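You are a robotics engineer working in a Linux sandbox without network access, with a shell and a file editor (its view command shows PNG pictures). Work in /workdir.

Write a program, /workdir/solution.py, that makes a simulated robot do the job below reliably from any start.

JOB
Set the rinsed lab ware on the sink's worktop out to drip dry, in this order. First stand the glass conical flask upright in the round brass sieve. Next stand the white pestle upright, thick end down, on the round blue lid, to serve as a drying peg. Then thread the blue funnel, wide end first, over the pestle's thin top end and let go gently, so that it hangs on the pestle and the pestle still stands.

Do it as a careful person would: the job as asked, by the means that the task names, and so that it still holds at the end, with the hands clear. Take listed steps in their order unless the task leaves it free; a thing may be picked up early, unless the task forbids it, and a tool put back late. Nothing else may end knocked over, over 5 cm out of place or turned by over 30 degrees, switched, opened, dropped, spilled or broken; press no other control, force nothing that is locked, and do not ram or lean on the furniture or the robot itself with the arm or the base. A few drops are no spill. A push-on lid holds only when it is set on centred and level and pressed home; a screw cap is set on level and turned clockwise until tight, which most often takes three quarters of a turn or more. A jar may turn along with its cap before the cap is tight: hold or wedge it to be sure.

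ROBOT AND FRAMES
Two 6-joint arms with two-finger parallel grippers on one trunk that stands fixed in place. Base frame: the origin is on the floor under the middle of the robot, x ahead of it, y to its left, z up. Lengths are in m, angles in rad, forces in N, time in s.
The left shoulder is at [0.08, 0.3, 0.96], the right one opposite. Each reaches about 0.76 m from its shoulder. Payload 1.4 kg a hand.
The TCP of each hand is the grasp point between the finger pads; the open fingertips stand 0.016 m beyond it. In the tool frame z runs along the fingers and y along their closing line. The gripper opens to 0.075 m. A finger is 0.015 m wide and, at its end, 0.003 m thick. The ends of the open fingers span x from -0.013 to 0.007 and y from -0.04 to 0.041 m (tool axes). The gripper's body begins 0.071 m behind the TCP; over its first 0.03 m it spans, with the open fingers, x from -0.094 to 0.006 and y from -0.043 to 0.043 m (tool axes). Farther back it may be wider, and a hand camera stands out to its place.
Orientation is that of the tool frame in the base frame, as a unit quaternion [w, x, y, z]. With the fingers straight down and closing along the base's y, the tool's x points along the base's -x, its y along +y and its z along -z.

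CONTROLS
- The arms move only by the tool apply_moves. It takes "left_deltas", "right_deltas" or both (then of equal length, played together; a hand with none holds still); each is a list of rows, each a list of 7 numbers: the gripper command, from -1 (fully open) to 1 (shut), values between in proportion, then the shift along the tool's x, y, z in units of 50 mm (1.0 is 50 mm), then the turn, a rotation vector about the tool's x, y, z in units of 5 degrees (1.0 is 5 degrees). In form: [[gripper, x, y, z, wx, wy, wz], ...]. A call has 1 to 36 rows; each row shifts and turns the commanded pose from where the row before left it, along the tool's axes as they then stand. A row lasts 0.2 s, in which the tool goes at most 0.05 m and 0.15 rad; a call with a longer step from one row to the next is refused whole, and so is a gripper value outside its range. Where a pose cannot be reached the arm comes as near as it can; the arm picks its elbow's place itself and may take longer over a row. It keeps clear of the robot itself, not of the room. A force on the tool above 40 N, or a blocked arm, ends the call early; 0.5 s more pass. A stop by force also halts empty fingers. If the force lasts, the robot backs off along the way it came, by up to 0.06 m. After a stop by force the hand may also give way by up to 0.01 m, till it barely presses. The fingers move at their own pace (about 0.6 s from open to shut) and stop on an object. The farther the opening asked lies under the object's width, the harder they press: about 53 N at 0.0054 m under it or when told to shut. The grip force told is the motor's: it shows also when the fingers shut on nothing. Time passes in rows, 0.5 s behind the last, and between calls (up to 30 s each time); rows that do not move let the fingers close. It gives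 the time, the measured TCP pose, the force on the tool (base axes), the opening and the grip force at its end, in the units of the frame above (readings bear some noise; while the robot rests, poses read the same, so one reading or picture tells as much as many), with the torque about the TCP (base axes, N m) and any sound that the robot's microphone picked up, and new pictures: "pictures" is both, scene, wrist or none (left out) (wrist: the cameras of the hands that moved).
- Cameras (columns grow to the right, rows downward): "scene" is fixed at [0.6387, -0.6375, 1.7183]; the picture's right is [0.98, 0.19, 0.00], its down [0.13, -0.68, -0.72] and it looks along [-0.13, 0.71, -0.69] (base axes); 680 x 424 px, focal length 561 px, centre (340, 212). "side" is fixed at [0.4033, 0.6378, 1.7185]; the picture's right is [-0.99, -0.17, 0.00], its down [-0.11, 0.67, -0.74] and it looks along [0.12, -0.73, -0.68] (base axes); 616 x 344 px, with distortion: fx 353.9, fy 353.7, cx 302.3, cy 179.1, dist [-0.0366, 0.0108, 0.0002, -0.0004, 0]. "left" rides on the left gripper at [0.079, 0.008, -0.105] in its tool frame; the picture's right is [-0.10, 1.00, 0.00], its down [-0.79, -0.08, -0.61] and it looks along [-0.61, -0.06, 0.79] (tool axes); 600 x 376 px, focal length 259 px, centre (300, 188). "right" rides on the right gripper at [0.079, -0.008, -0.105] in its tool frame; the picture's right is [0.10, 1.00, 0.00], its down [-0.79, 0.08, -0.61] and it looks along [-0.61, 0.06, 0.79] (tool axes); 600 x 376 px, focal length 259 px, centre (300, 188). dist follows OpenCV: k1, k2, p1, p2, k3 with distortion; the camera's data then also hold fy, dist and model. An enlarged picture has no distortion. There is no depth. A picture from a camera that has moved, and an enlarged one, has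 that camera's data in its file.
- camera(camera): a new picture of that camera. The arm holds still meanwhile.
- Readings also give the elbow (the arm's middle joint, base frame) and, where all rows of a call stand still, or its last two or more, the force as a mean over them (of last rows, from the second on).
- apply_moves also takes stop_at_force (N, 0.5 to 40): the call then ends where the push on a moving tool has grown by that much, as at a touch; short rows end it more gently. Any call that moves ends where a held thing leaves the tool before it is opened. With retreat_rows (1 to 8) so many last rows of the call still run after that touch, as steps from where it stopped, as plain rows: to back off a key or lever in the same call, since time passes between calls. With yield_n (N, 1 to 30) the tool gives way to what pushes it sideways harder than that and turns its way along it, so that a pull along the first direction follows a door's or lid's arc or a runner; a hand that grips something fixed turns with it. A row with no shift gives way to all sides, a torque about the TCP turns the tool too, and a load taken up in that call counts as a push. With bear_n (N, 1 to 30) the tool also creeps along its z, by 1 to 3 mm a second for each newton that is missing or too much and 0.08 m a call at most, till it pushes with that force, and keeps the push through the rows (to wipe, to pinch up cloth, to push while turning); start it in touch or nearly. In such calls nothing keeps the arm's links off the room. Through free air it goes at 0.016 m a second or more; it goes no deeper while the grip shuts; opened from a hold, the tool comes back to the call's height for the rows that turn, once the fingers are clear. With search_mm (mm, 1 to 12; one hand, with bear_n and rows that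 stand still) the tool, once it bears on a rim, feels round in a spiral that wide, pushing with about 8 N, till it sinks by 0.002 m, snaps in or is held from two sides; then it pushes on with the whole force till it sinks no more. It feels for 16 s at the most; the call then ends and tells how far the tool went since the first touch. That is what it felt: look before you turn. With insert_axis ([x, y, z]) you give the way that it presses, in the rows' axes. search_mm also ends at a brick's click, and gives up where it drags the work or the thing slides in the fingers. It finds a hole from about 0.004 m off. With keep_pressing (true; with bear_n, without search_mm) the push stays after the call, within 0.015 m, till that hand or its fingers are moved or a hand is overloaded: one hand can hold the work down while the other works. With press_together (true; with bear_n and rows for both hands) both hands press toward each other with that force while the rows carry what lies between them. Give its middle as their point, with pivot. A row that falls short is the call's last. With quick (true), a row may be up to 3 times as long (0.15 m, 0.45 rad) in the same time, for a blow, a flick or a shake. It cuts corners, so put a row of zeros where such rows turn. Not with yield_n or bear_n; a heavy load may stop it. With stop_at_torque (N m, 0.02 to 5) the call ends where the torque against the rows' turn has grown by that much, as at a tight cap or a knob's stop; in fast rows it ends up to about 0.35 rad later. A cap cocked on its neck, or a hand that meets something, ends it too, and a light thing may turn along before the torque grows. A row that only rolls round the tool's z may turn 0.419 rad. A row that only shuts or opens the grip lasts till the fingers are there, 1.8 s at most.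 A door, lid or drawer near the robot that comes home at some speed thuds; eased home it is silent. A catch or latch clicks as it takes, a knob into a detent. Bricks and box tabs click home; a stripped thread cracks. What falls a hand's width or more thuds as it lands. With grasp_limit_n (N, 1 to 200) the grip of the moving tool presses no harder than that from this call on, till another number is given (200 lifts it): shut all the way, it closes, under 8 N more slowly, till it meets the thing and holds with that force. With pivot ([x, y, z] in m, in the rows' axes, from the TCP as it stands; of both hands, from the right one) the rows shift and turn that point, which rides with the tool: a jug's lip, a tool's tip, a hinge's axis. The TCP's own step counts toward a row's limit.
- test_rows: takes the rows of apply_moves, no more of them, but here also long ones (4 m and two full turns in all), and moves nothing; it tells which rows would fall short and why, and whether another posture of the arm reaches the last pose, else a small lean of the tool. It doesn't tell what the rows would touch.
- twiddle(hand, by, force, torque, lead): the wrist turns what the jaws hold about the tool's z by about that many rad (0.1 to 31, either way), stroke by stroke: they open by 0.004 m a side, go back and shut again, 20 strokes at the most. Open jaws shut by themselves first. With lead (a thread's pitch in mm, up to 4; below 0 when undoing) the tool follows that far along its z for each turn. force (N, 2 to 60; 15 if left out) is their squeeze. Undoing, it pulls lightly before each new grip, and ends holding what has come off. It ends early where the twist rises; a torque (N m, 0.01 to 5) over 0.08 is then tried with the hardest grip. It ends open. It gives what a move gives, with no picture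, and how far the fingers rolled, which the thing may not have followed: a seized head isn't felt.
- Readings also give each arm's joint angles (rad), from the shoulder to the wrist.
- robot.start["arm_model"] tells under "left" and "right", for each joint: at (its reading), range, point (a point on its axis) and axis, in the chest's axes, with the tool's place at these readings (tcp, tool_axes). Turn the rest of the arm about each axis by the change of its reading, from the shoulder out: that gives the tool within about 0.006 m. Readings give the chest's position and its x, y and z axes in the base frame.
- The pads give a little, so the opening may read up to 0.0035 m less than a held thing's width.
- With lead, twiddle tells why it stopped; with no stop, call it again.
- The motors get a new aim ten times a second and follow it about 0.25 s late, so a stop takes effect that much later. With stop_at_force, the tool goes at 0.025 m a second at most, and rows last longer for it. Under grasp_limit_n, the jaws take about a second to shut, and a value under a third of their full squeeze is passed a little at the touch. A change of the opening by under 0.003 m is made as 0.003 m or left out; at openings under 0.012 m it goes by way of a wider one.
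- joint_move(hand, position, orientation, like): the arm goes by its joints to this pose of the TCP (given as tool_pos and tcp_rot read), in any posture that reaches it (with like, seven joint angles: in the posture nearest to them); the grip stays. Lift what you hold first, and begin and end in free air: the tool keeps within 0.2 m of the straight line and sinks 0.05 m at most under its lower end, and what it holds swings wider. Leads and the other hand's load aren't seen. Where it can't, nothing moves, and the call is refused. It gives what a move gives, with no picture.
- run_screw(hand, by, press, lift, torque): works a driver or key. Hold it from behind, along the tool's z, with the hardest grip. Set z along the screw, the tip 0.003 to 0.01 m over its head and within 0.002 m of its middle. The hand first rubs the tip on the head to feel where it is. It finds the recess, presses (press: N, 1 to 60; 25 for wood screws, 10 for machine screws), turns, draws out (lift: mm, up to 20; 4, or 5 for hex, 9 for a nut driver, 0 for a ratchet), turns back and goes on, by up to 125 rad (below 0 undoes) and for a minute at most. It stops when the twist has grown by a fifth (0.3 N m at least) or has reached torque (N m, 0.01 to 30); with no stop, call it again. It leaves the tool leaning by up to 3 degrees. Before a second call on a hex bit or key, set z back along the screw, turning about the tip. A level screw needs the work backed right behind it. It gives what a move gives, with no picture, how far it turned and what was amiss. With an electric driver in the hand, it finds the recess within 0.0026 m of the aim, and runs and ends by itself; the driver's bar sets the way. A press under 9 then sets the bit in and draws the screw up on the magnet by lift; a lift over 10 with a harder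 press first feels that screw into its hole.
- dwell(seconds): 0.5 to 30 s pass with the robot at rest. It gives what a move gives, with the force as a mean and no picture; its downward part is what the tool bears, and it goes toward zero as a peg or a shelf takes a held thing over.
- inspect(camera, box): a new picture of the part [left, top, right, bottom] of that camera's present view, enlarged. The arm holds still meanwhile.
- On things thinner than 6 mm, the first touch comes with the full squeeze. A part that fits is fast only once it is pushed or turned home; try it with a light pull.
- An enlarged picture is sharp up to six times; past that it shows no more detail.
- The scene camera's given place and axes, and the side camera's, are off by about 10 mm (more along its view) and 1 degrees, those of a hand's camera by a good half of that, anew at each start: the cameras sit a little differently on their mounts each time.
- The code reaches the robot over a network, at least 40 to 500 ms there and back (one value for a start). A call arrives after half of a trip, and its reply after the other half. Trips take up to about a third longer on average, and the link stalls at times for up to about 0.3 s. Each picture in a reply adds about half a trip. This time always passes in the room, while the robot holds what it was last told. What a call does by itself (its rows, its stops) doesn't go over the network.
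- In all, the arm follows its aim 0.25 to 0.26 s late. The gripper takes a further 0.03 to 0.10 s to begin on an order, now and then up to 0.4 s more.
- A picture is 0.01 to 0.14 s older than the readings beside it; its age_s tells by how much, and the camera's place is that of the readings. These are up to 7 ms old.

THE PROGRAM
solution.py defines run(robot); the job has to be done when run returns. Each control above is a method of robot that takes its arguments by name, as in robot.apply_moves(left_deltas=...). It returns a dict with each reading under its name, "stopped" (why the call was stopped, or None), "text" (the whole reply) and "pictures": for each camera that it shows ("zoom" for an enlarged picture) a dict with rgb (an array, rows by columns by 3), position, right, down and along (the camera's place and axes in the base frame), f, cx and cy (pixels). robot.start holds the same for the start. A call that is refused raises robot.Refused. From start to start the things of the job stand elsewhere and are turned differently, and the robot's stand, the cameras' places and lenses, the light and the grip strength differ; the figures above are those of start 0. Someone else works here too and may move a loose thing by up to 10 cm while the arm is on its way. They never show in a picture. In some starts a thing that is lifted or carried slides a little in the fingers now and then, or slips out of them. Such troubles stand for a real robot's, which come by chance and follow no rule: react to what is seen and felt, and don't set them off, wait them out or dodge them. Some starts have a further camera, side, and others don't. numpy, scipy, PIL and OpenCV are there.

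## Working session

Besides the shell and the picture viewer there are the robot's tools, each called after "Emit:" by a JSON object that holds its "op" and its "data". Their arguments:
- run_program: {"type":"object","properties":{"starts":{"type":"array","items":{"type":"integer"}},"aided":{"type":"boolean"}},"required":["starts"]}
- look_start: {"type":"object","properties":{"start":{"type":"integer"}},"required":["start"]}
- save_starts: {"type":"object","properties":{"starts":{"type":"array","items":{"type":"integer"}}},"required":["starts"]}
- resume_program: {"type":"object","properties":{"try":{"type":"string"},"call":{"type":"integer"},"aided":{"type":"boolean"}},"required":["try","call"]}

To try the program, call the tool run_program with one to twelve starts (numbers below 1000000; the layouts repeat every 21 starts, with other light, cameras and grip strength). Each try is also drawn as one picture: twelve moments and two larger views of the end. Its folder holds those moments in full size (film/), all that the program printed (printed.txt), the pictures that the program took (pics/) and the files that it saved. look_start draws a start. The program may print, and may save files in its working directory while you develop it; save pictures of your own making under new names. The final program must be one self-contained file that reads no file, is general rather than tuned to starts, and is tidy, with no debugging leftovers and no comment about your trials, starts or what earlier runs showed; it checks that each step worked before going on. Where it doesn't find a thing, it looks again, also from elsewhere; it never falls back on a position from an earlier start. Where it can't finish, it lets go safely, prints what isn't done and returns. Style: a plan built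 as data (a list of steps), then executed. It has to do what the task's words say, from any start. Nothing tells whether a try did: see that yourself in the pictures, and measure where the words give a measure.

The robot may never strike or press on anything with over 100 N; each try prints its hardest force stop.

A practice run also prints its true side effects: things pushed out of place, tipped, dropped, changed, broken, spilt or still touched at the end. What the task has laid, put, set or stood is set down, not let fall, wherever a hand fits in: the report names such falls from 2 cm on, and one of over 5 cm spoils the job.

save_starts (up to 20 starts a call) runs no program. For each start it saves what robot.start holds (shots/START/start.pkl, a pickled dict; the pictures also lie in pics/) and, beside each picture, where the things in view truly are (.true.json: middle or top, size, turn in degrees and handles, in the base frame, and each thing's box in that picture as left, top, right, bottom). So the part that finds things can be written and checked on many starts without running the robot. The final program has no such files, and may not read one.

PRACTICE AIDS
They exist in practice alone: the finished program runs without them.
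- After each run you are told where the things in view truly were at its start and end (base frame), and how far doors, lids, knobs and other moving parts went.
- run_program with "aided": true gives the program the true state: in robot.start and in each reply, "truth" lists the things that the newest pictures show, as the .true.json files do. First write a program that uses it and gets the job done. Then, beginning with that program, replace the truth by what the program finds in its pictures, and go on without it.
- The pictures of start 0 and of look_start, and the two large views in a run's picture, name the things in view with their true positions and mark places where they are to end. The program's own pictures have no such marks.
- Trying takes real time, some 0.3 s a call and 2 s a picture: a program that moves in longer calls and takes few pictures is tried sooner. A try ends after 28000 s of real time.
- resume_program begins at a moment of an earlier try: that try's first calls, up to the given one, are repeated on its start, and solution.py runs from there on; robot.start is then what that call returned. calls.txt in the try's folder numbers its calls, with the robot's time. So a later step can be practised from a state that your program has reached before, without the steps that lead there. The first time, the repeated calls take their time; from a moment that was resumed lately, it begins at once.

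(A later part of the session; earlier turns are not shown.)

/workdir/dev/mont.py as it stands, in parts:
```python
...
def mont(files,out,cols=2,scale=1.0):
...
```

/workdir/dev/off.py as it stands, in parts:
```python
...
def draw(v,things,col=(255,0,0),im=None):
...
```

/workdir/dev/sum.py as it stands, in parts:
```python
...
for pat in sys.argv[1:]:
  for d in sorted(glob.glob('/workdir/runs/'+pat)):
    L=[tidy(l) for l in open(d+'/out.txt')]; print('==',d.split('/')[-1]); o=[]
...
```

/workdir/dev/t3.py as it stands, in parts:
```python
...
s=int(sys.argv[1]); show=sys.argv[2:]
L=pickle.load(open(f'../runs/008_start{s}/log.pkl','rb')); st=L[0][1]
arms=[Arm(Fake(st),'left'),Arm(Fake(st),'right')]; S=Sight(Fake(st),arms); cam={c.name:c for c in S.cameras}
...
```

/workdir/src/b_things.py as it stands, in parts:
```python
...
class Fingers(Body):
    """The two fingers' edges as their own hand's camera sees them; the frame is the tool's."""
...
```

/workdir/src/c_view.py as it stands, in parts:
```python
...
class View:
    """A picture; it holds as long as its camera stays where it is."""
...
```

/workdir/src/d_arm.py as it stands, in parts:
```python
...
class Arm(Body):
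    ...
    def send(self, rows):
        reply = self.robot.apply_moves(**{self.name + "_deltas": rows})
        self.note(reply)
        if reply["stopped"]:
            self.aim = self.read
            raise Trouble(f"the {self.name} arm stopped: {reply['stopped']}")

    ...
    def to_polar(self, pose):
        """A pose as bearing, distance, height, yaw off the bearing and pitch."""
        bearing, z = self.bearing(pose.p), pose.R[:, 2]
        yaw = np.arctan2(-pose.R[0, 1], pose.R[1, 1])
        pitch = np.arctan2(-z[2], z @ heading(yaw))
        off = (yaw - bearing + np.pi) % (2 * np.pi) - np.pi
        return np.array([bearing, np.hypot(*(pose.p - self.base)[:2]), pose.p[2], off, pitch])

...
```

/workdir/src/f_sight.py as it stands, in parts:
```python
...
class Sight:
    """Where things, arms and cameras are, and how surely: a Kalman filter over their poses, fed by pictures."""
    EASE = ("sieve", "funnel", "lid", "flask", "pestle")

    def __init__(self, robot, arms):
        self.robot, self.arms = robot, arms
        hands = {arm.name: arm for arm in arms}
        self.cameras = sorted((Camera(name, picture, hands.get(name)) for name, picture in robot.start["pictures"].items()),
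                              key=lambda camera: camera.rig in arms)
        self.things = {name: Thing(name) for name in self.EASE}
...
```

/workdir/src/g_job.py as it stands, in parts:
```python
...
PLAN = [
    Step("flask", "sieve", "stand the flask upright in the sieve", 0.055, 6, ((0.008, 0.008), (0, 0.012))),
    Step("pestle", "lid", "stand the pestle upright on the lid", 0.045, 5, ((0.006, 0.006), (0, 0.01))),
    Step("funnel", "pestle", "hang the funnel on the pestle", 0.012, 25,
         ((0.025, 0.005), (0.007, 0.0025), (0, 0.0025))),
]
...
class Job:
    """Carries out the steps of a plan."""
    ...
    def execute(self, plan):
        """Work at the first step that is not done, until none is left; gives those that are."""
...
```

View /tmp/a.png

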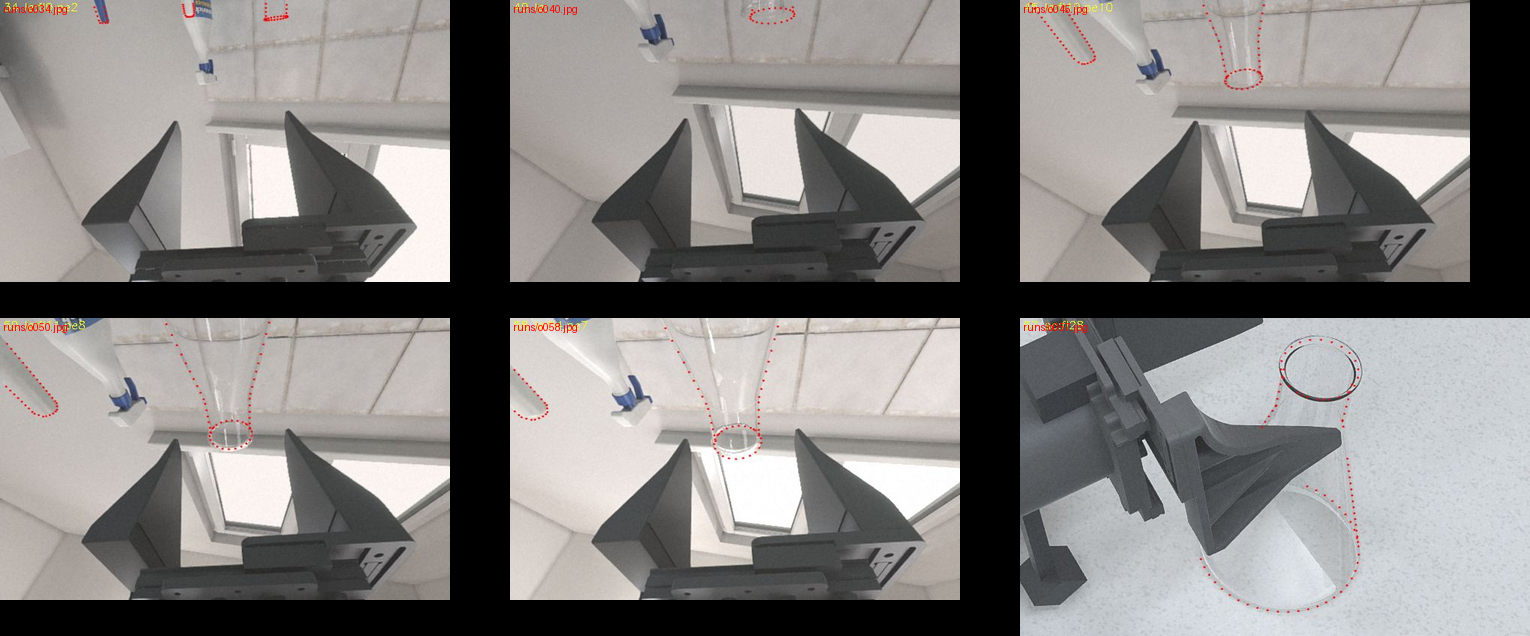

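```bash
cd /workdir; ls runs/010_start19/pics | sed -n '9,14p'; cat > dev/rep.py <<'E'
from off import *
import os
class Done(BaseException): pass
class Replay:
    """Gives back the logged replies in order."""
    class Refused(Exception): pass
    def __init__(s,run,upto=10**6):
        s.dir='/workdir/runs/'+run; L=pickle.load(open(s.dir+'/log.pkl','rb')); s.start=L['start']; s.calls=L['calls']; s.rows=L['rows']; s.n=0; s.upto=upto
        s.files=[f for f in sorted(glob.glob(s.dir+'/pics/*.png')) if not os.path.basename(f).startswith('000')]
        s.idx=np.cumsum([len(c[2]['pictures']) for c in s.calls])-1
    def reply(s,n):
        name,k,r=s.calls[n-1]
        return dict(r,pictures={c:dict(p,rgb=cv2.imread(s.files[s.idx[n-1]])[...,::-1].copy()) for c,p in r['pictures'].items()})
    def __getattr__(s,name):
        def f(**k):
            if s.n>=min(s.upto,len(s.calls)): raise Done
            s.n+=1; c=s.calls[s.n-1]
            if c[0]!=name or c[1].get('camera')!=k.get('camera'): print('diverged at',s.n,c[0],name); raise Done
            return s.reply(s.n)
        return f
def replay(run,upto):
    R=Replay(run,upto); J=Job(R)
    try: J.execute(PLAN)
    except Done: pass
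    return R,J
E
cd dev; cat > t5.py <<'E'
from rep import *
R,J=replay('010_start19',58); a=J.arms[0]; cam={c.name:c for c in J.sight.cameras}
print(a.to_polar(a),a.to_polar(a.read),R.calls[55][2]['left_joint angles'],cam['left'].mount.p*1000)
ims=[]
v=View(cam['scene'],R.reply(57)['pictures']['zoom']); ims.append(draw(v,[Fingers(a)]))
v=View(cam['left'],R.reply(58)['pictures']['zoom']); ims.append(draw(v,[Fingers(a),J.things['flask']]))
for run,n,h in (('010_start10',None,0),('009_start0',None,0)):
    R=Replay(run); n=[i for i,c in enumerate(R.calls) if c[0]=='apply_moves' and c[2]['left_finger_gap']<.05][0]
    R,J=replay(run,n); a=J.arms[0]; cam={c.name:c for c in J.sight.cameras}; c=R.calls[n-2][1]['camera']
    v=View(cam[c],R.reply(n-1)['pictures']['zoom']); ims.append(draw(v,[Fingers(a)]))
mont(ims,'/tmp/a.png',2,1)
E
python t5.py
```

```text
001_zoom.json
001_zoom.png
002_zoom.json
002_zoom.png
009_zoom.json
009_zoom.png
[-0.36   0.755  1.047  0.168 -0.207] [-0.357  0.771  1.033  0.183 -0.168] [0.408, 1.379, 0.0, 0.33, -0.311, 1.803, -0.04] [  75.746    2.844 -104.585]
diverged at 49 inspect apply_moves
```

View /tmp/a.png

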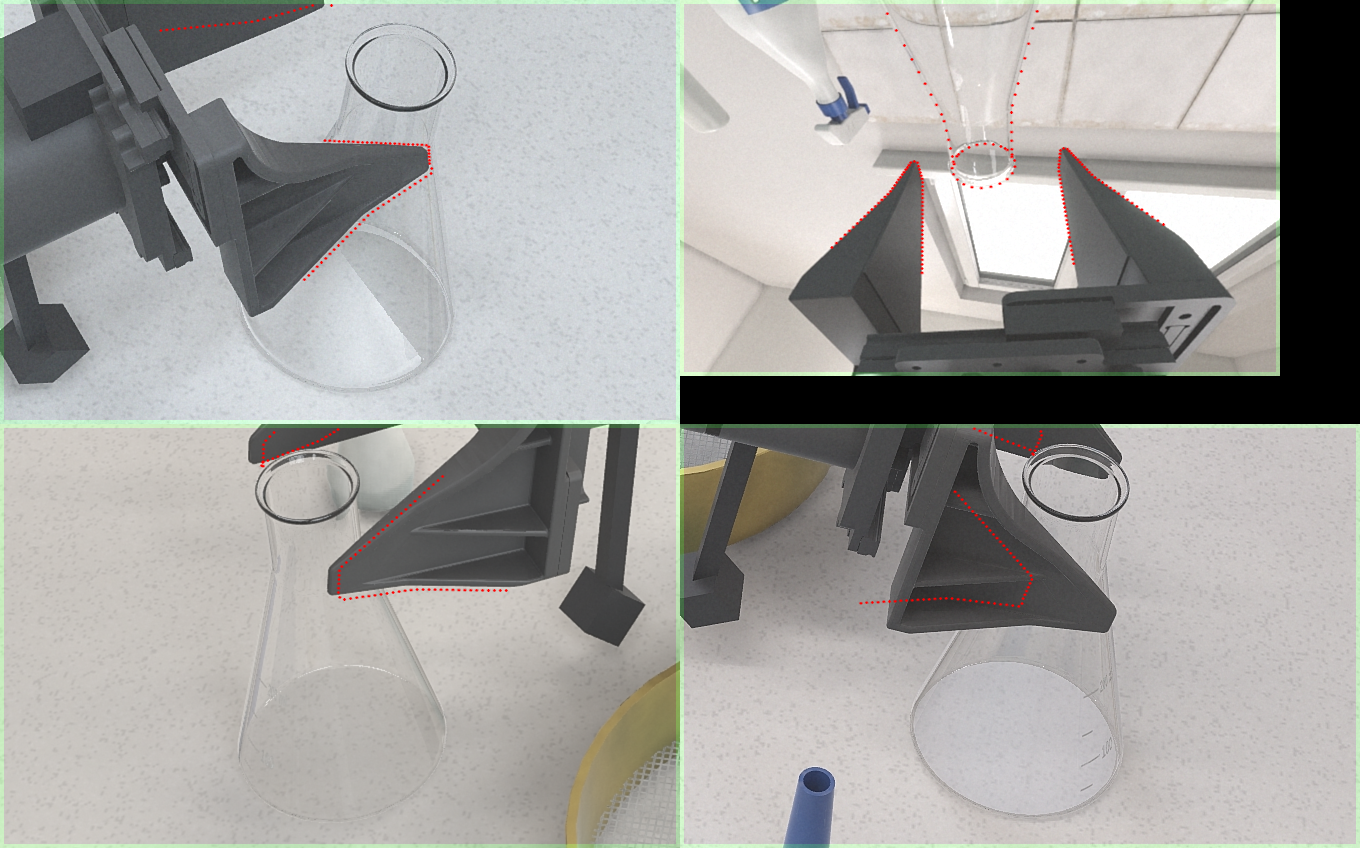

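```bash
cd /workdir; wc -l src/*.py; cat src/a_head.py src/b_things.py
```

```text
  110 src/a_head.py
  126 src/b_things.py
  178 src/c_view.py
  147 src/d_arm.py
  128 src/e_plan.py
  164 src/f_sight.py
  277 src/g_job.py
 1130 total
"""Set the rinsed lab ware out to drip dry: flask in the sieve, pestle on the lid, funnel on the pestle."""
import collections
import copy
import itertools

import cv2
import numpy as np
from scipy.ndimage import gaussian_filter1d, grey_dilation
from scipy.spatial.transform import Rotation

WORKTOP = 0.91
UP = np.array([0.0, 0.0, 1.0])
SEEN = 0.03  # the evidence from which a thing counts as seen in a picture

# The things are solids of revolution. Lengths in mm, profiles as (radius, height) from the axis round to the axis.
#   profile: the outer shape       rings: profile corners that show as whole circles (glass)
#   bulk: what to keep clear of    floor: the height at which another thing rests on it
#   grip: heights to take it at, the best first    room: how far off its middle a thing may be set
SHAPES = {
    "flask": dict(profile=[(0, 0), (41, 3), (15.9, 109), (15.9, 142), (17.7, 144.3), (0, 144.3)],
                  rings=(1, 4), grip=(122, 132), faintest=0.28, band=1.2),
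    "pestle": dict(profile=[(0, 0), (9.5, 0), (15.5, 4.5), (17.7, 11), (17.3, 18), (12, 40), (10, 52), (9, 116),
                            (6.5, 120), (0, 120)], grip=(98, 108), floor=47.5, room=0, faintest=0.4),
    "funnel": dict(profile=[(0, 0), (57.5, 0), (57.5, 6), (8.1, 72), (5.9, 125), (0, 125)], grip=(100, 112),
                   bulk=[(0, 0), (77, 0), (77, 4), (57.5, 6), (8.1, 72), (5.9, 125), (0, 125)]),
    "sieve": dict(profile=[(0, 0), (100, 0), (100, 50), (0, 50)], floor=10, room=30,
                  bulk=[(0, 0), (100, 0), (100, 50), (97, 50), (97, 10), (0, 10)]),
    "lid": dict(profile=[(0, 0), (67.5, 0), (67.5, 12), (0, 12)], floor=3, room=15,
                bulk=[(0, 0), (67.5, 0), (67.5, 12), (65, 12), (65, 3), (0, 3)]),
}


def unit(v):
    return v / np.maximum(np.linalg.norm(v, axis=-1, keepdims=True), 1e-12)


def turn(rotvec):
    return Rotation.from_rotvec(rotvec).as_matrix()


def rotvec_of(R):
    return Rotation.from_matrix(R).as_rotvec()


def swing(a, b):
    """The smallest rotation that takes direction a to direction b."""
    axis = np.cross(a, b)
    return turn(unit(axis) * np.arctan2(np.linalg.norm(axis), np.dot(a, b)))


def heading(angle):
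    return np.stack([np.cos(angle), np.sin(angle), np.zeros_like(angle)], -1)


def tool_axes(yaw, pitch):
    """The tool's axes with a level closing line, pointing along yaw and down by pitch."""
    yaw, pitch = np.broadcast_arrays(np.asarray(yaw, float), pitch)
    z = heading(yaw) * np.cos(pitch)[..., None] - UP * np.sin(pitch)[..., None]
    y = heading(yaw + np.pi / 2)
    return np.stack([np.cross(y, z), y, z], -1)


def grid(*axes):
    return np.stack(np.meshgrid(*axes, indexing="ij"), -1).reshape(-1, len(axes))


def span(half, step):
    n = int(round(half / step))
    return np.arange(-n, n + 1) * step


class Trouble(Exception):
    """A step did not go as meant."""


class Change(Trouble):
    """A thing is no longer where the move was planned for."""


class Body:
    """A rigid frame: place p and axes R."""

    def __init__(self, p, R=None):
        self.p = np.array(p, float)
        self.R = np.eye(3) if R is None else np.array(R, float)

    def __matmul__(self, other):
        return Body(self.p + self.R @ other.p, self.R @ other.R)

    def inverse(self):
        return Body(-self.R.T @ self.p, self.R.T)

    def place(self, points):
        return points @ self.R.T + self.p

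    def put(self, other):
        self.p, self.R = other.p.copy(), other.R.copy()

    def shifted(self, by):
        return Body(self.p + by, self.R)

    def moved(self, twist):
        """A copy, shifted by twist[:3] and turned about its origin by twist[3:]."""
        twin = copy.copy(self)
        twin.p, twin.R = self.p + twist[:3], turn(twist[3:]) @ self.R
        return twin

    def twist_to(self, other):
        return np.r_[other.p - self.p, rotvec_of(other.R @ self.R.T)]


class Thing(Body):
    """A solid of revolution; p is the middle of its foot, the z of R its axis."""
    CELL, REACH, BELOW = 0.002, 0.24, 0.12

    def __init__(self, name, p=(0, 0, WORKTOP), R=None):
        super().__init__(p, R)
        shape = SHAPES[name]
        self.name = name
        self.profile = np.array(shape["profile"]) / 1000
        self.bulk = np.array(shape.get("bulk", shape["profile"])) / 1000
        self.rings, self.faintest = shape.get("rings", ()), shape.get("faintest", 0.62)
        self.grips = np.array(shape.get("grip", ())) / 1000
        self.floor, self.room, self.band = (shape.get(key, 0) / 1000 for key in ("floor", "room", "band"))
        self.width, self.height = self.profile.max(0)
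        free = np.ones((int(0.4 / self.CELL), int(self.REACH / self.CELL)), np.uint8)
        cv2.fillPoly(free, [np.round((self.bulk + [0, self.BELOW]) / self.CELL).astype(np.int32)], 0)
        self.field = cv2.distanceTransform(free, cv2.DIST_L2, 5) * self.CELL

    @property
    def axis(self):
        return self.R[:, 2]

    @property
    def middle(self):
        return self.at(self.height / 2)

    @property
    def tilt(self):
        return np.degrees(np.arccos(np.clip(self.axis[2], -1, 1)))

    def at(self, h):
        return self.p + h * self.axis

    def offset(self, points):
        """How far points lie to the side of its foot."""
        return np.linalg.norm((points - self.p)[..., :2], axis=-1)

    def radius(self, h):
        return np.interp(h, self.profile[1:-1, 1], self.profile[1:-1, 0])

    def distance(self, points):
        q = (points - self.p) @ self.R
        rows, cols = self.field.shape
        row = np.clip((q[..., 2] + self.BELOW) / self.CELL + 0.5, 0, rows - 1).astype(int)
        col = np.minimum(np.hypot(q[..., 0], q[..., 1]) / self.CELL + 0.5, cols - 1).astype(int)
        return self.field[row, col]

    def skin(self):
        """Points over its surface, in its own frame."""
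        rings = [(self.bulk[:, 0].max(), 0.0)] + [(self.radius(h), h) for h in self.height * np.array([0.2, 0.4, 0.65, 1])]
        return np.vstack([r * heading(np.linspace(0, 2 * np.pi, max(4, int(r / 0.003)), endpoint=False)) + h * UP
                          for r, h in rings])

    def outline(self, eye, count=120):
        """About so many points and tangents of the edges that it shows to a camera at eye."""
        step = (2 * self.height + 8 * self.width) / count
        e = self.R.T @ (eye - self.p)
        facing = np.arctan2(e[1], e[0])
        corner, side = self.profile, np.diff(self.profile, axis=0)
        normal = unit(side[:, ::-1] * [1, -1])
        cosine = (normal * (corner[:-1] - [0, e[2]])).sum(1) / np.maximum(normal[:, 0] * np.hypot(*e[:2]), 1e-9)
        limb = np.arccos(np.clip(cosine, -1, 1))
        points, tangents = [], []
        for k, sign in itertools.product(range(1, len(side)), (-1, 1)):
            if side[k - 1, 0] * side[k, 1] > side[k - 1, 1] * side[k, 0]:
                low, high = (0, np.pi) if k in self.rings else sorted(limb[k - 1:k + 1])
                angle = facing + sign * (low + (high - low) * spread((high - low) * corner[k, 0], step))
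                points.append(corner[k, 0] * heading(angle) + corner[k, 1] * UP)
                tangents.append(heading(angle + np.pi / 2))
            if abs(cosine[k]) < 1:
                plane = np.array([heading(facing + sign * limb[k]), UP])
                along = spread(np.hypot(*side[k]), step)[:, None]
                points.append((corner[k] + along * side[k]) @ plane)
                tangents.append(np.ones_like(along) * unit(side[k]) @ plane)
        points, tangents = np.vstack(points) @ self.R.T + self.p, np.vstack(tangents) @ self.R.T
        if self.rings:
            return points, tangents
        shown = ~self.pierced(eye, points, -0.0007)[0].any(1)
        return points[shown], tangents[shown]

    def pierced(self, eye, points, margin):
        """For samples along the rays from eye: whether they are inside, their radii, and how far towards the point."""
        e, rays = self.R.T @ (eye - self.p), (points - eye) @ self.R
        length = np.linalg.norm(rays, axis=1, keepdims=True)
        size = np.hypot(self.height / 2, self.width)
        t = (rays / length @ (self.height / 2 * UP - e))[:, None] + np.linspace(-size, size, 40)
        q = e + t[..., None] * (rays / length)[:, None]
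        r, h = np.hypot(q[..., 0], q[..., 1]), q[..., 2]
        return (np.abs(h - self.height / 2) < self.height / 2 + margin) & (r < self.radius(h) + margin), r, t / length

    def hides(self, eye, points):
        """Which of the points it hides from a camera at eye; a dish does so with its wall alone."""
        inside, r, way = self.pierced(eye, points, 0.002)
        return (inside & (way > 0) & (way < 1) & (r > (self.width - 0.006 if self.room else -1))).any(1)


def spread(length, step):
    """Fractions that lie about step apart along a length."""
    n = int(round(length / step))
    return (np.arange(n) + 0.5) / max(n, 1)


class Fingers(Body):
    """The two fingers' edges as their own hand's camera sees them; the frame is the tool's."""
    EDGE = np.array([(-39.5, 1.6, -22), (-5.8, 0, 16), (6.8, 0, 16), (6.8, 3, 16), (6.8, 7.7, -10.2),
                     (6.8, 21, -42)]) / 1000

    def __init__(self, arm):
        super().__init__(arm.p, arm.R)
        self.gap, self.faintest, self.band = arm.gap, 0.5, 0

    @property
    def middle(self):
        return self.p

    def outline(self, eye, count=120):
        points, tangents = [], []
        for sign in (-1, 1):
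            edge = (self.EDGE + [0, self.gap / 2, 0]) * [1, sign, 1]
            for a, b in zip(edge, edge[1:]):
                along = spread(np.linalg.norm(b - a), 0.26 / count)[:, None]
                points.append(a + along * (b - a))
                tangents.append(np.ones_like(along) * unit(b - a))
        return np.vstack(points) @ self.R.T + self.p, np.vstack(tangents) @ self.R.T
```

```bash
cd /workdir; cat src/c_view.py src/d_arm.py
```

```text
class Camera:
    """A camera on its rig: an arm, or a stand of its own."""

    def __init__(self, name, picture, arm=None):
        axes = Rotation.from_matrix(np.c_[picture["right"], picture["down"], picture["along"]]).as_matrix()
        eye = Body(picture["position"], axes)
        self.name, self.first, self.rig = name, picture, arm or eye
        self.mount = self.rig.inverse() @ eye
        self.f, self.centre = picture["f"], np.array([picture["cx"], picture["cy"]])
        self.size = np.array(picture["rgb"].shape[1::-1])

    @property
    def eye(self):
        return self.rig @ self.mount

    def box(self, points):
        """The part of its picture to enlarge for these points; None where they are out of view."""
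        q = self.eye.inverse().place(points)
        uv = self.centre + self.f * q[:, :2] / np.maximum(q[:, 2:], 1e-3)
        low, high = np.clip([uv.min(0), uv.max(0)], 0, self.size)
        if (high - low).min() < 8:
            return None
        half = self.size / 2 * np.clip(((high - low) / self.size).max(), 0.18, 0.98)
        middle = np.clip((low + high) / 2, half, self.size - half)
        return np.r_[middle - half, middle + half].astype(int).tolist()


class View:
    """A picture; it holds as long as its camera stays where it is."""
    COARSE = 4

    def __init__(self, camera, picture, arms=()):
        self.camera, self.f = camera, picture["f"]
        self.centre = np.array([picture["cx"], picture["cy"]]) - 0.5
        self.image = picture["rgb"].astype(np.float32)
        self.size = np.array(self.image.shape[1::-1])
        self.fields = {}
        self.clear = self.clear_depth(arms)

    def clear_depth(self, arms):
        """Over a coarse grid of pixels: how far the view is free of the arms."""
        eye = self.camera.eye
        cols, rows = np.meshgrid(*[np.arange(self.COARSE // 2, n + self.COARSE, self.COARSE) for n in self.size])
        rays = unit(np.dstack([(np.dstack([cols, rows]) - self.centre) / self.f, np.ones(cols.shape)]))
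        depth = np.full(cols.shape, np.inf)
        for arm in arms:
            _, middles, radii = arm.balls(arm.p, arm.R, arm.gap)
            for middle, radius in zip(eye.inverse().place(middles), radii):
                if np.linalg.norm(middle) > radius + 0.028:
                    along = rays @ middle
                    hit = (along > 0) & (middle @ middle - along ** 2 < radius ** 2)
                    depth[hit] = np.minimum(depth, along * rays[..., 2])[hit]
        depth[[0, -2, -1]] = depth[:, [0, -2, -1]] = 0
        return depth

    def project(self, points, tangents):
        """For edge points: their pixels, the edges' normals in the picture, and whether they are in sight."""
        eye = self.camera.eye
        q, t = ((points - eye.p) @ eye.R).astype(np.float32), (tangents @ eye.R).astype(np.float32)
        flat = q[..., :2] / np.maximum(q[..., 2:], 1e-3)
        uv = self.centre + self.f * flat
        normals = unit(t[..., :2] - flat * t[..., 2:])[..., ::-1] * [1, -1]
        col, row = np.moveaxis(np.clip(uv, 0, self.size - 1).astype(int) // self.COARSE, -1, 0)
        return uv, normals, (q[..., 2] > 0.02) & (q[..., 2] < self.clear[row, col])

    def scale(self, point):
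        """Pixels to the metre at a point."""
        eye = self.camera.eye
        return self.f / max((point - eye.p) @ eye.R[:, 2], 0.05)

    def field(self, blur):
        """The edges as vectors of twice their normals' angle, up to 1 long, blurred by so many pixels."""
        level = max(0, int(round(2 * np.log2(blur))))
        if level not in self.fields:
            blur = 2 ** (level / 2)
            smooth = cv2.GaussianBlur(self.image, (0, 0), max(0.7, 0.4 * blur))
            gx, gy = (cv2.Sobel(smooth, cv2.CV_32F, *order) for order in ((1, 0), (0, 1)))
            tensor = np.dstack([(gx * gx - gy * gy).sum(2), 2 * (gx * gy).sum(2), (gx * gx + gy * gy).sum(2)])
            tensor = cv2.GaussianBlur(tensor, (0, 0), 0.7 * blur)
            self.fields[level] = tensor[..., :2] / (tensor[..., 2:] + 1.5 * np.median(tensor[..., 2]) + 1)
        return self.fields[level]

    def evidence(self, points, tangents, blur, least=0.25):
        """For outlines: above 0 where the picture shows them, below 0 where it should and does not."""
        uv, n, shown = self.project(points, tangents)
        col, row = np.moveaxis(np.clip(uv + 0.5, 0, self.size - 1).astype(int), -1, 0)
        edge = self.field(blur)[row, col]
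        agree = edge[..., 0] * (n[..., 0] ** 2 - n[..., 1] ** 2) + edge[..., 1] * 2 * n[..., 0] * n[..., 1]
        return ((agree - least) * shown).mean(-1)

    def edges(self, uv, normals, reach, band):
        """The nearest strong edge, or band of edges, along each normal: its offset in pixels and its strength."""
        pad = int(6 + 4 * band)
        across, along = np.arange(-2 * reach - pad, 2 * reach + pad + 1) / 2, np.arange(-3, 4) * 1.5
        spots = (uv[:, None, None] + across[:, None, None] * normals[:, None, None]
                 + along[:, None] * (normals[:, ::-1] * [1, -1])[:, None, None]).astype(np.float32)
        cut = cv2.remap(self.image, spots.reshape(len(uv), -1, 2), None, cv2.INTER_LINEAR,
                        borderMode=cv2.BORDER_REPLICATE).reshape(*spots.shape[:3], 3).mean(2)
        slope = np.linalg.norm(gaussian_filter1d(cut, 2, axis=1, order=1), axis=2)
        slope = gaussian_filter1d(slope, 2 * band + 0.1, axis=1)[:, pad - 1:1 - pad]
        a, b, c, across = slope[:, :-2], slope[:, 1:-1], slope[:, 2:], across[pad:-pad]
        merit = ((b >= a) & (b > c)) * np.sqrt(b) * np.exp(-(across / reach) ** 2)
        best = np.arange(len(uv)), merit.argmax(1)
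        offset = across[best[1]] + 0.25 * (a - c)[best] / np.minimum((a - 2 * b + c)[best], -1e-6)
        return offset, b[best] * (merit[best] > 0)

    def sweep(self, thing, feet):
        """The evidence for the thing standing upright at each of these feet (of one height)."""
        model, eye = Thing(thing.name, (0, 0, 0)), self.camera.eye.p - feet
        ring = np.round(np.log(np.hypot(eye[:, 0], eye[:, 1]) + 0.02) / 0.2)
        found = np.zeros(len(feet))
        for k in np.unique(ring):
            at = np.flatnonzero(ring == k)
            points, tangents = model.outline(np.array([np.exp(0.2 * k) - 0.02, 0, eye[0, 2]]), 60)
            blur = 0.003 * self.scale(feet[at].mean(0))
            for part in np.array_split(at, len(at) // 3000 + 1):
                spin = turn(-np.arctan2(eye[part, 1], eye[part, 0])[:, None] * UP)
                found[part] = self.evidence(points @ spin + feet[part, None], tangents @ spin, min(blur, 4))
        return found

    def outline(self, model, others, count):
        """A model's edges, less those behind the others, and the share of them that this leaves."""
        eye = self.camera.eye.p
        points, tangents = model.outline(eye, count)
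        free = np.ones(len(points), bool)
        for other in others:
            free &= ~other.hides(eye, points)
        return points[free], tangents[free], free.mean()

    def seek(self, model, root, others):
        """The likeliest pose of a model by random search, as multiples of the columns of root."""
        points, tangents, _ = self.outline(model, others, 60)
        scale, rng = self.scale(points.mean(0)), np.random.default_rng(0)
        unsure = np.linalg.norm(root[:3]) + 0.08 * np.linalg.norm(root[3:])
        tries = 1.25 * rng.normal(size=(int(np.clip(3e7 * unsure ** 2, 200, 8000)), 6))
        best = np.zeros((1, 6))
        for blur, keep in ((0.003, 60), (0.002, 30), (0.002, 10), (0.0012, 5), (0.0012, 1)):
            tries = np.vstack([best, tries])
            twists = tries @ root.T
            spin = turn(-twists[:, 3:])
            merit = self.evidence((points - model.p) @ spin + model.p + twists[:, None, :3], tangents @ spin,
                                  blur * scale) - 0.005 * (tries ** 2).sum(1)
            best = tries[np.argsort(-merit)[:keep]]
            size = (len(best) * min(25, len(tries) // keep + 10), 6)
            tries = best[rng.integers(len(best), size=size[0])] \
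                + min(0.6, 3 * blur / unsure) * rng.normal(size=size) * rng.uniform(0.2, 1.5, (size[0], 1))
        return best[0]

    def locate(self, model, doubt, others=()):
        """Fit a model whose pose has the covariance doubt. Gives the fitted model, its covariance, the evidence."""
        root, eye = np.linalg.cholesky(doubt), self.camera.eye
        points, tangents, share = self.outline(model, others, 60)
        if share < 0.15 or share * self.project(points, tangents)[2].mean() < 0.15:
            return model, doubt, 0.0
        x, scale = self.seek(model, root, others), self.scale(points.mean(0))
        error = np.hypot(0.3, (0.0004 + 0.5 * model.band) * scale)
        for reach in np.array([0.0025, 0.0018, 0.0012, 0.0012]) + model.band:
            reach, guess = max(2, round(reach * scale)), model.moved(root @ x)
            points, tangents, share = self.outline(guess, others, 140)
            uv, n, shown = self.project(points, tangents)
            if shown.sum() < 12:
                return model, doubt, 0.0
            offset, strength = self.edges(uv, n, reach, model.band * scale)
            q = eye.inverse().place(points)
            slope = (np.c_[n, -(n * q[:, :2]).sum(1) / q[:, 2]] * self.f / q[:, 2:]) @ eye.R.T
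            swell = np.sign(((points - guess.middle) * slope).sum(1))
            J = np.c_[np.c_[slope, np.cross(points - guess.p, slope)] @ root, 0.7 * error * swell]
            trust = shown * strength ** 2 / (strength ** 2 + 0.5) / error ** 2 / 8
            step = np.zeros(7)
            for width in (1.0, 0.7, 0.5, 0.5):
                weight = trust / (1 + ((offset - J @ step) / (width * reach)) ** 2) ** 2
                unsure = np.linalg.inv(J.T @ (J * weight[:, None]) + np.eye(7))
                step = unsure @ (J.T @ (weight * offset) - np.r_[x, 0])
            x = x + step[:6]
        evidence = share * self.evidence(points, tangents, 0.0012 * scale, model.faintest)
        return model.moved(root @ x), root @ unsure[:6, :6] @ root.T, float(evidence)

def capped(twist, shift, angle):
    return np.concatenate([part * min(1, most / (np.linalg.norm(part) + 1e-9))
                           for part, most in ((twist[:3], shift), (twist[3:], angle))])


class Arm(Body):
    """One arm. Its frame is the tool's true pose: the readings corrected by what the cameras have shown."""
    WRIST = np.array([-0.043, 0.0, -0.167])
    WRIST_LINK = 0.0737
    FULL_GAP = 0.075

    def __init__(self, robot, name):
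        self.robot, self.name = robot, name
        joints = np.array(robot.start["arm_model"][name]["point"]) + robot.start["chest position"]
        self.base = joints[0] * [1, 1, 0]
        self.shoulder = np.hypot(*(joints[1] - joints[0])[:2]), joints[1][2]
        self.upper, self.fore = np.linalg.norm(joints[3] - joints[1]), np.linalg.norm(joints[4] - joints[3])
        self.read = self.aim = self.sighted = self.reading(robot.start)
        super().__init__(self.read.p, self.read.R)
        self.gap, self.grip, self.held = robot.start[name + "_finger_gap"], -1.0, None

    def reading(self, reply):
        w, x, y, z = reply[self.name + "_tcp_rot"]
        return Body(reply[self.name + "_tool_pos"], Rotation.from_quat([x, y, z, w]).as_matrix())

    def note(self, reply):
        """Move the pose, and what is held, by as much as the readings have moved."""
        read, before = self.reading(reply), self.inverse()
        self.put(Body(self.p + read.p - self.read.p, read.R @ self.read.R.T @ self.R))
        if self.held:
            self.held.put(self @ before @ self.held)
        self.read, self.gap = read, reply[self.name + "_finger_gap"]

    def as_read(self, p, R):
        return p - self.p + self.read.p, R @ self.R.T @ self.read.R

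    def bearing(self, p):
        return np.arctan2(p[..., 1] - self.base[1], p[..., 0] - self.base[0])

    def posture(self, p, R):
        """For tool poses: how far inside its limits the arm stays (m), and its shoulder, elbow and wrist."""
        p, R = self.as_read(p, R)
        centre = p + R @ self.WRIST
        out = heading(self.bearing(centre))
        forward, rise = (R[..., 2] * out).sum(-1), R[..., 2, 2]
        slope = np.arctan2(rise, forward)
        wrist = centre - self.WRIST_LINK * (out * np.cos(slope)[..., None] + UP * np.sin(slope)[..., None])
        shoulder = self.base + out * self.shoulder[0] + UP * self.shoulder[1]
        far, high = ((wrist - shoulder) * out).sum(-1), (wrist - shoulder)[..., 2]
        length = np.maximum(np.hypot(far, high), 1e-3)
        lift = np.arctan2(high, far) + np.arccos(
            np.clip((self.upper ** 2 + length ** 2 - self.fore ** 2) / (2 * self.upper * length), -1, 1))
        elbow = shoulder + self.upper * (out * np.cos(lift)[..., None] + UP * np.sin(lift)[..., None])
        bend = np.arctan2((wrist - elbow)[..., 2], ((wrist - elbow) * out).sum(-1)) - slope
        slack = np.minimum.reduce([self.upper + self.fore - length, length - 0.12, 0.3 * (1.75 - bend),
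                                   0.3 * (bend + 1.25), 0.3 * (np.hypot(forward, rise) - 0.3), 0.3 * (2.9 - lift)])
        return slack, shoulder, elbow, wrist

    def hand_balls(self, gap):
        """Balls (x, y, z, radius) in the tool frame that cover fingers, gripper, wrist and camera."""
        finger = np.array([(1, 3, 11, 6), (0, 4, -3, 7), (-1, 6, -18, 8), (-3, 9, -34, 10), (-5, 12, -50, 12),
                           (-5, 12, -66, 12), (-18, 5, -12, 8), (-28, 8, -34, 14), (-36, 10, -58, 18),
                           (-68, 10, -60, 18)]) + [0, 500 * gap, 0, 0]
        side = 9 if self.name == "left" else -9
        body = [(x, y, -84, 20) for x in (-14, -44, -74) for y in (-28, 0, 28)]
        body += [(-43, 0, -120, 32), (-43, 0, -160, 33), (-43, 0, -200, 36), (-90, 0, -167, 36)]
        body += [(x, side, -117, 9) for x in (0, 20, 40, 60)] + [(87, side, -116, 17)]
        return np.vstack([finger, finger * [1, -1, 1, 1], body]) / 1000

    def balls(self, p, R, gap, load=None):
        """For tool poses: the arm's slack, and middles and radii of balls that cover the arm and its load."""
        local = self.hand_balls(gap)
        if load is not None:
            local = np.vstack([local, np.c_[load, np.zeros(len(load))]])
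        slack, shoulder, elbow, wrist = self.posture(p, R)
        links = [wrist + t * (elbow - wrist) for t in np.linspace(0, 1, 7)]
        links += [elbow + t * (shoulder - elbow) for t in np.linspace(0.2, 1, 5)]
        middles = np.concatenate([p[..., None, :] + local[:, :3] @ np.swapaxes(R, -1, -2), np.stack(links, -2)], -2)
        return slack, middles, np.r_[local[:, 3], np.full(len(links), 0.042)]

    def send(self, rows):
        reply = self.robot.apply_moves(**{self.name + "_deltas": rows})
        self.note(reply)
        if reply["stopped"]:
            self.aim = self.read
            raise Trouble(f"the {self.name} arm stopped: {reply['stopped']}")

    def command(self, aims):
        """Play true poses, one to a row, drawn in where they lie beyond the arm's reach."""
        rows = []
        for aim in aims:
            beyond = np.clip(0.001 - self.posture(aim.p, aim.R)[0], 0, 0.03) * (self.to_polar(aim)[1] > 0.4)
            aim = Body(*self.as_read(aim.p - beyond * heading(self.bearing(aim.p)), aim.R))
            step, self.aim = self.aim.inverse() @ aim, aim
            rows.append([self.grip, *(step.p / 0.05).tolist(), *(np.degrees(rotvec_of(step.R)) / 5).tolist()])
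        for part in np.array_split(rows, -(-len(rows) // 36)):
            self.send(part.tolist())

    @property
    def lead(self):
        """The twist by which the command runs ahead of the soft joints."""
        return self.read.twist_to(self.aim)

    @property
    def bearing_lead(self):
        """The lead that bears the arm and its load against friction."""
        return np.r_[(0.012 if self.held else 0.004) * UP, 0, 0, 0]

    def follow(self, poses, speed, lead):
        """Go through poses at speed (m/s), starting and ending softly."""
        keys = [self.moved(self.lead)] + [pose.moved(lead) for pose in poses]
        twists = [a.twist_to(b) for a, b in zip(keys, keys[1:])]
        marks = np.cumsum([0] + [max(np.linalg.norm(twist[:3]) / (0.2 * speed),
                                     np.linalg.norm(twist[3:]) / min(0.09, 0.8 * speed), 1e-6) for twist in twists])
        pace = np.r_[0.35, np.ones(int(marks[-1]) + 1), 0.35]
        places = np.interp(np.cumsum(pace) / pace.sum() * marks[-1], marks, np.arange(len(keys))) * (1 - 1e-9)
        self.command([keys[int(s)].moved(s % 1 * twists[int(s)]) for s in places])

    def slide(self, goal, within=0.002, tries=5, speed=0.05):
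        """Go straight to a near goal, and work off what the soft joints leave of the way."""
        self.follow([goal], speed, self.bearing_lead if goal.p[2] > self.p[2] + 0.008 else capped(self.lead, 0.02, 0.04))
        for _ in range(tries):
            miss = self.twist_to(goal)
            if np.linalg.norm(miss[:3]) < within and np.linalg.norm(miss[3:]) < max(0.012, 4 * within):
                break
            self.follow([goal], speed, capped(self.lead - miss + capped(miss, 0.01, 0.03), 0.025, 0.05))
        if np.linalg.norm(goal.p - self.p) > 0.02:
            self.aim = self.read
            raise Trouble(f"the {self.name} arm did not get where it should")

    def set_gap(self, gap):
        self.grip = float(1 - 2 * gap / self.FULL_GAP)
        self.send([[self.grip, 0, 0, 0, 0, 0, 0]])

    def to_polar(self, pose):
        """A pose as bearing, distance, height, yaw off the bearing and pitch."""
        bearing, z = self.bearing(pose.p), pose.R[:, 2]
        yaw = np.arctan2(-pose.R[0, 1], pose.R[1, 1])
        pitch = np.arctan2(-z[2], z @ heading(yaw))
        off = (yaw - bearing + np.pi) % (2 * np.pi) - np.pi
        return np.array([bearing, np.hypot(*(pose.p - self.base)[:2]), pose.p[2], off, pitch])

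    def from_polar(self, q):
        return (self.base + q[..., 1:2] * heading(q[..., 0]) + q[..., 2:3] * UP,
                tool_axes(q[..., 0] + q[..., 3], q[..., 4]))
```

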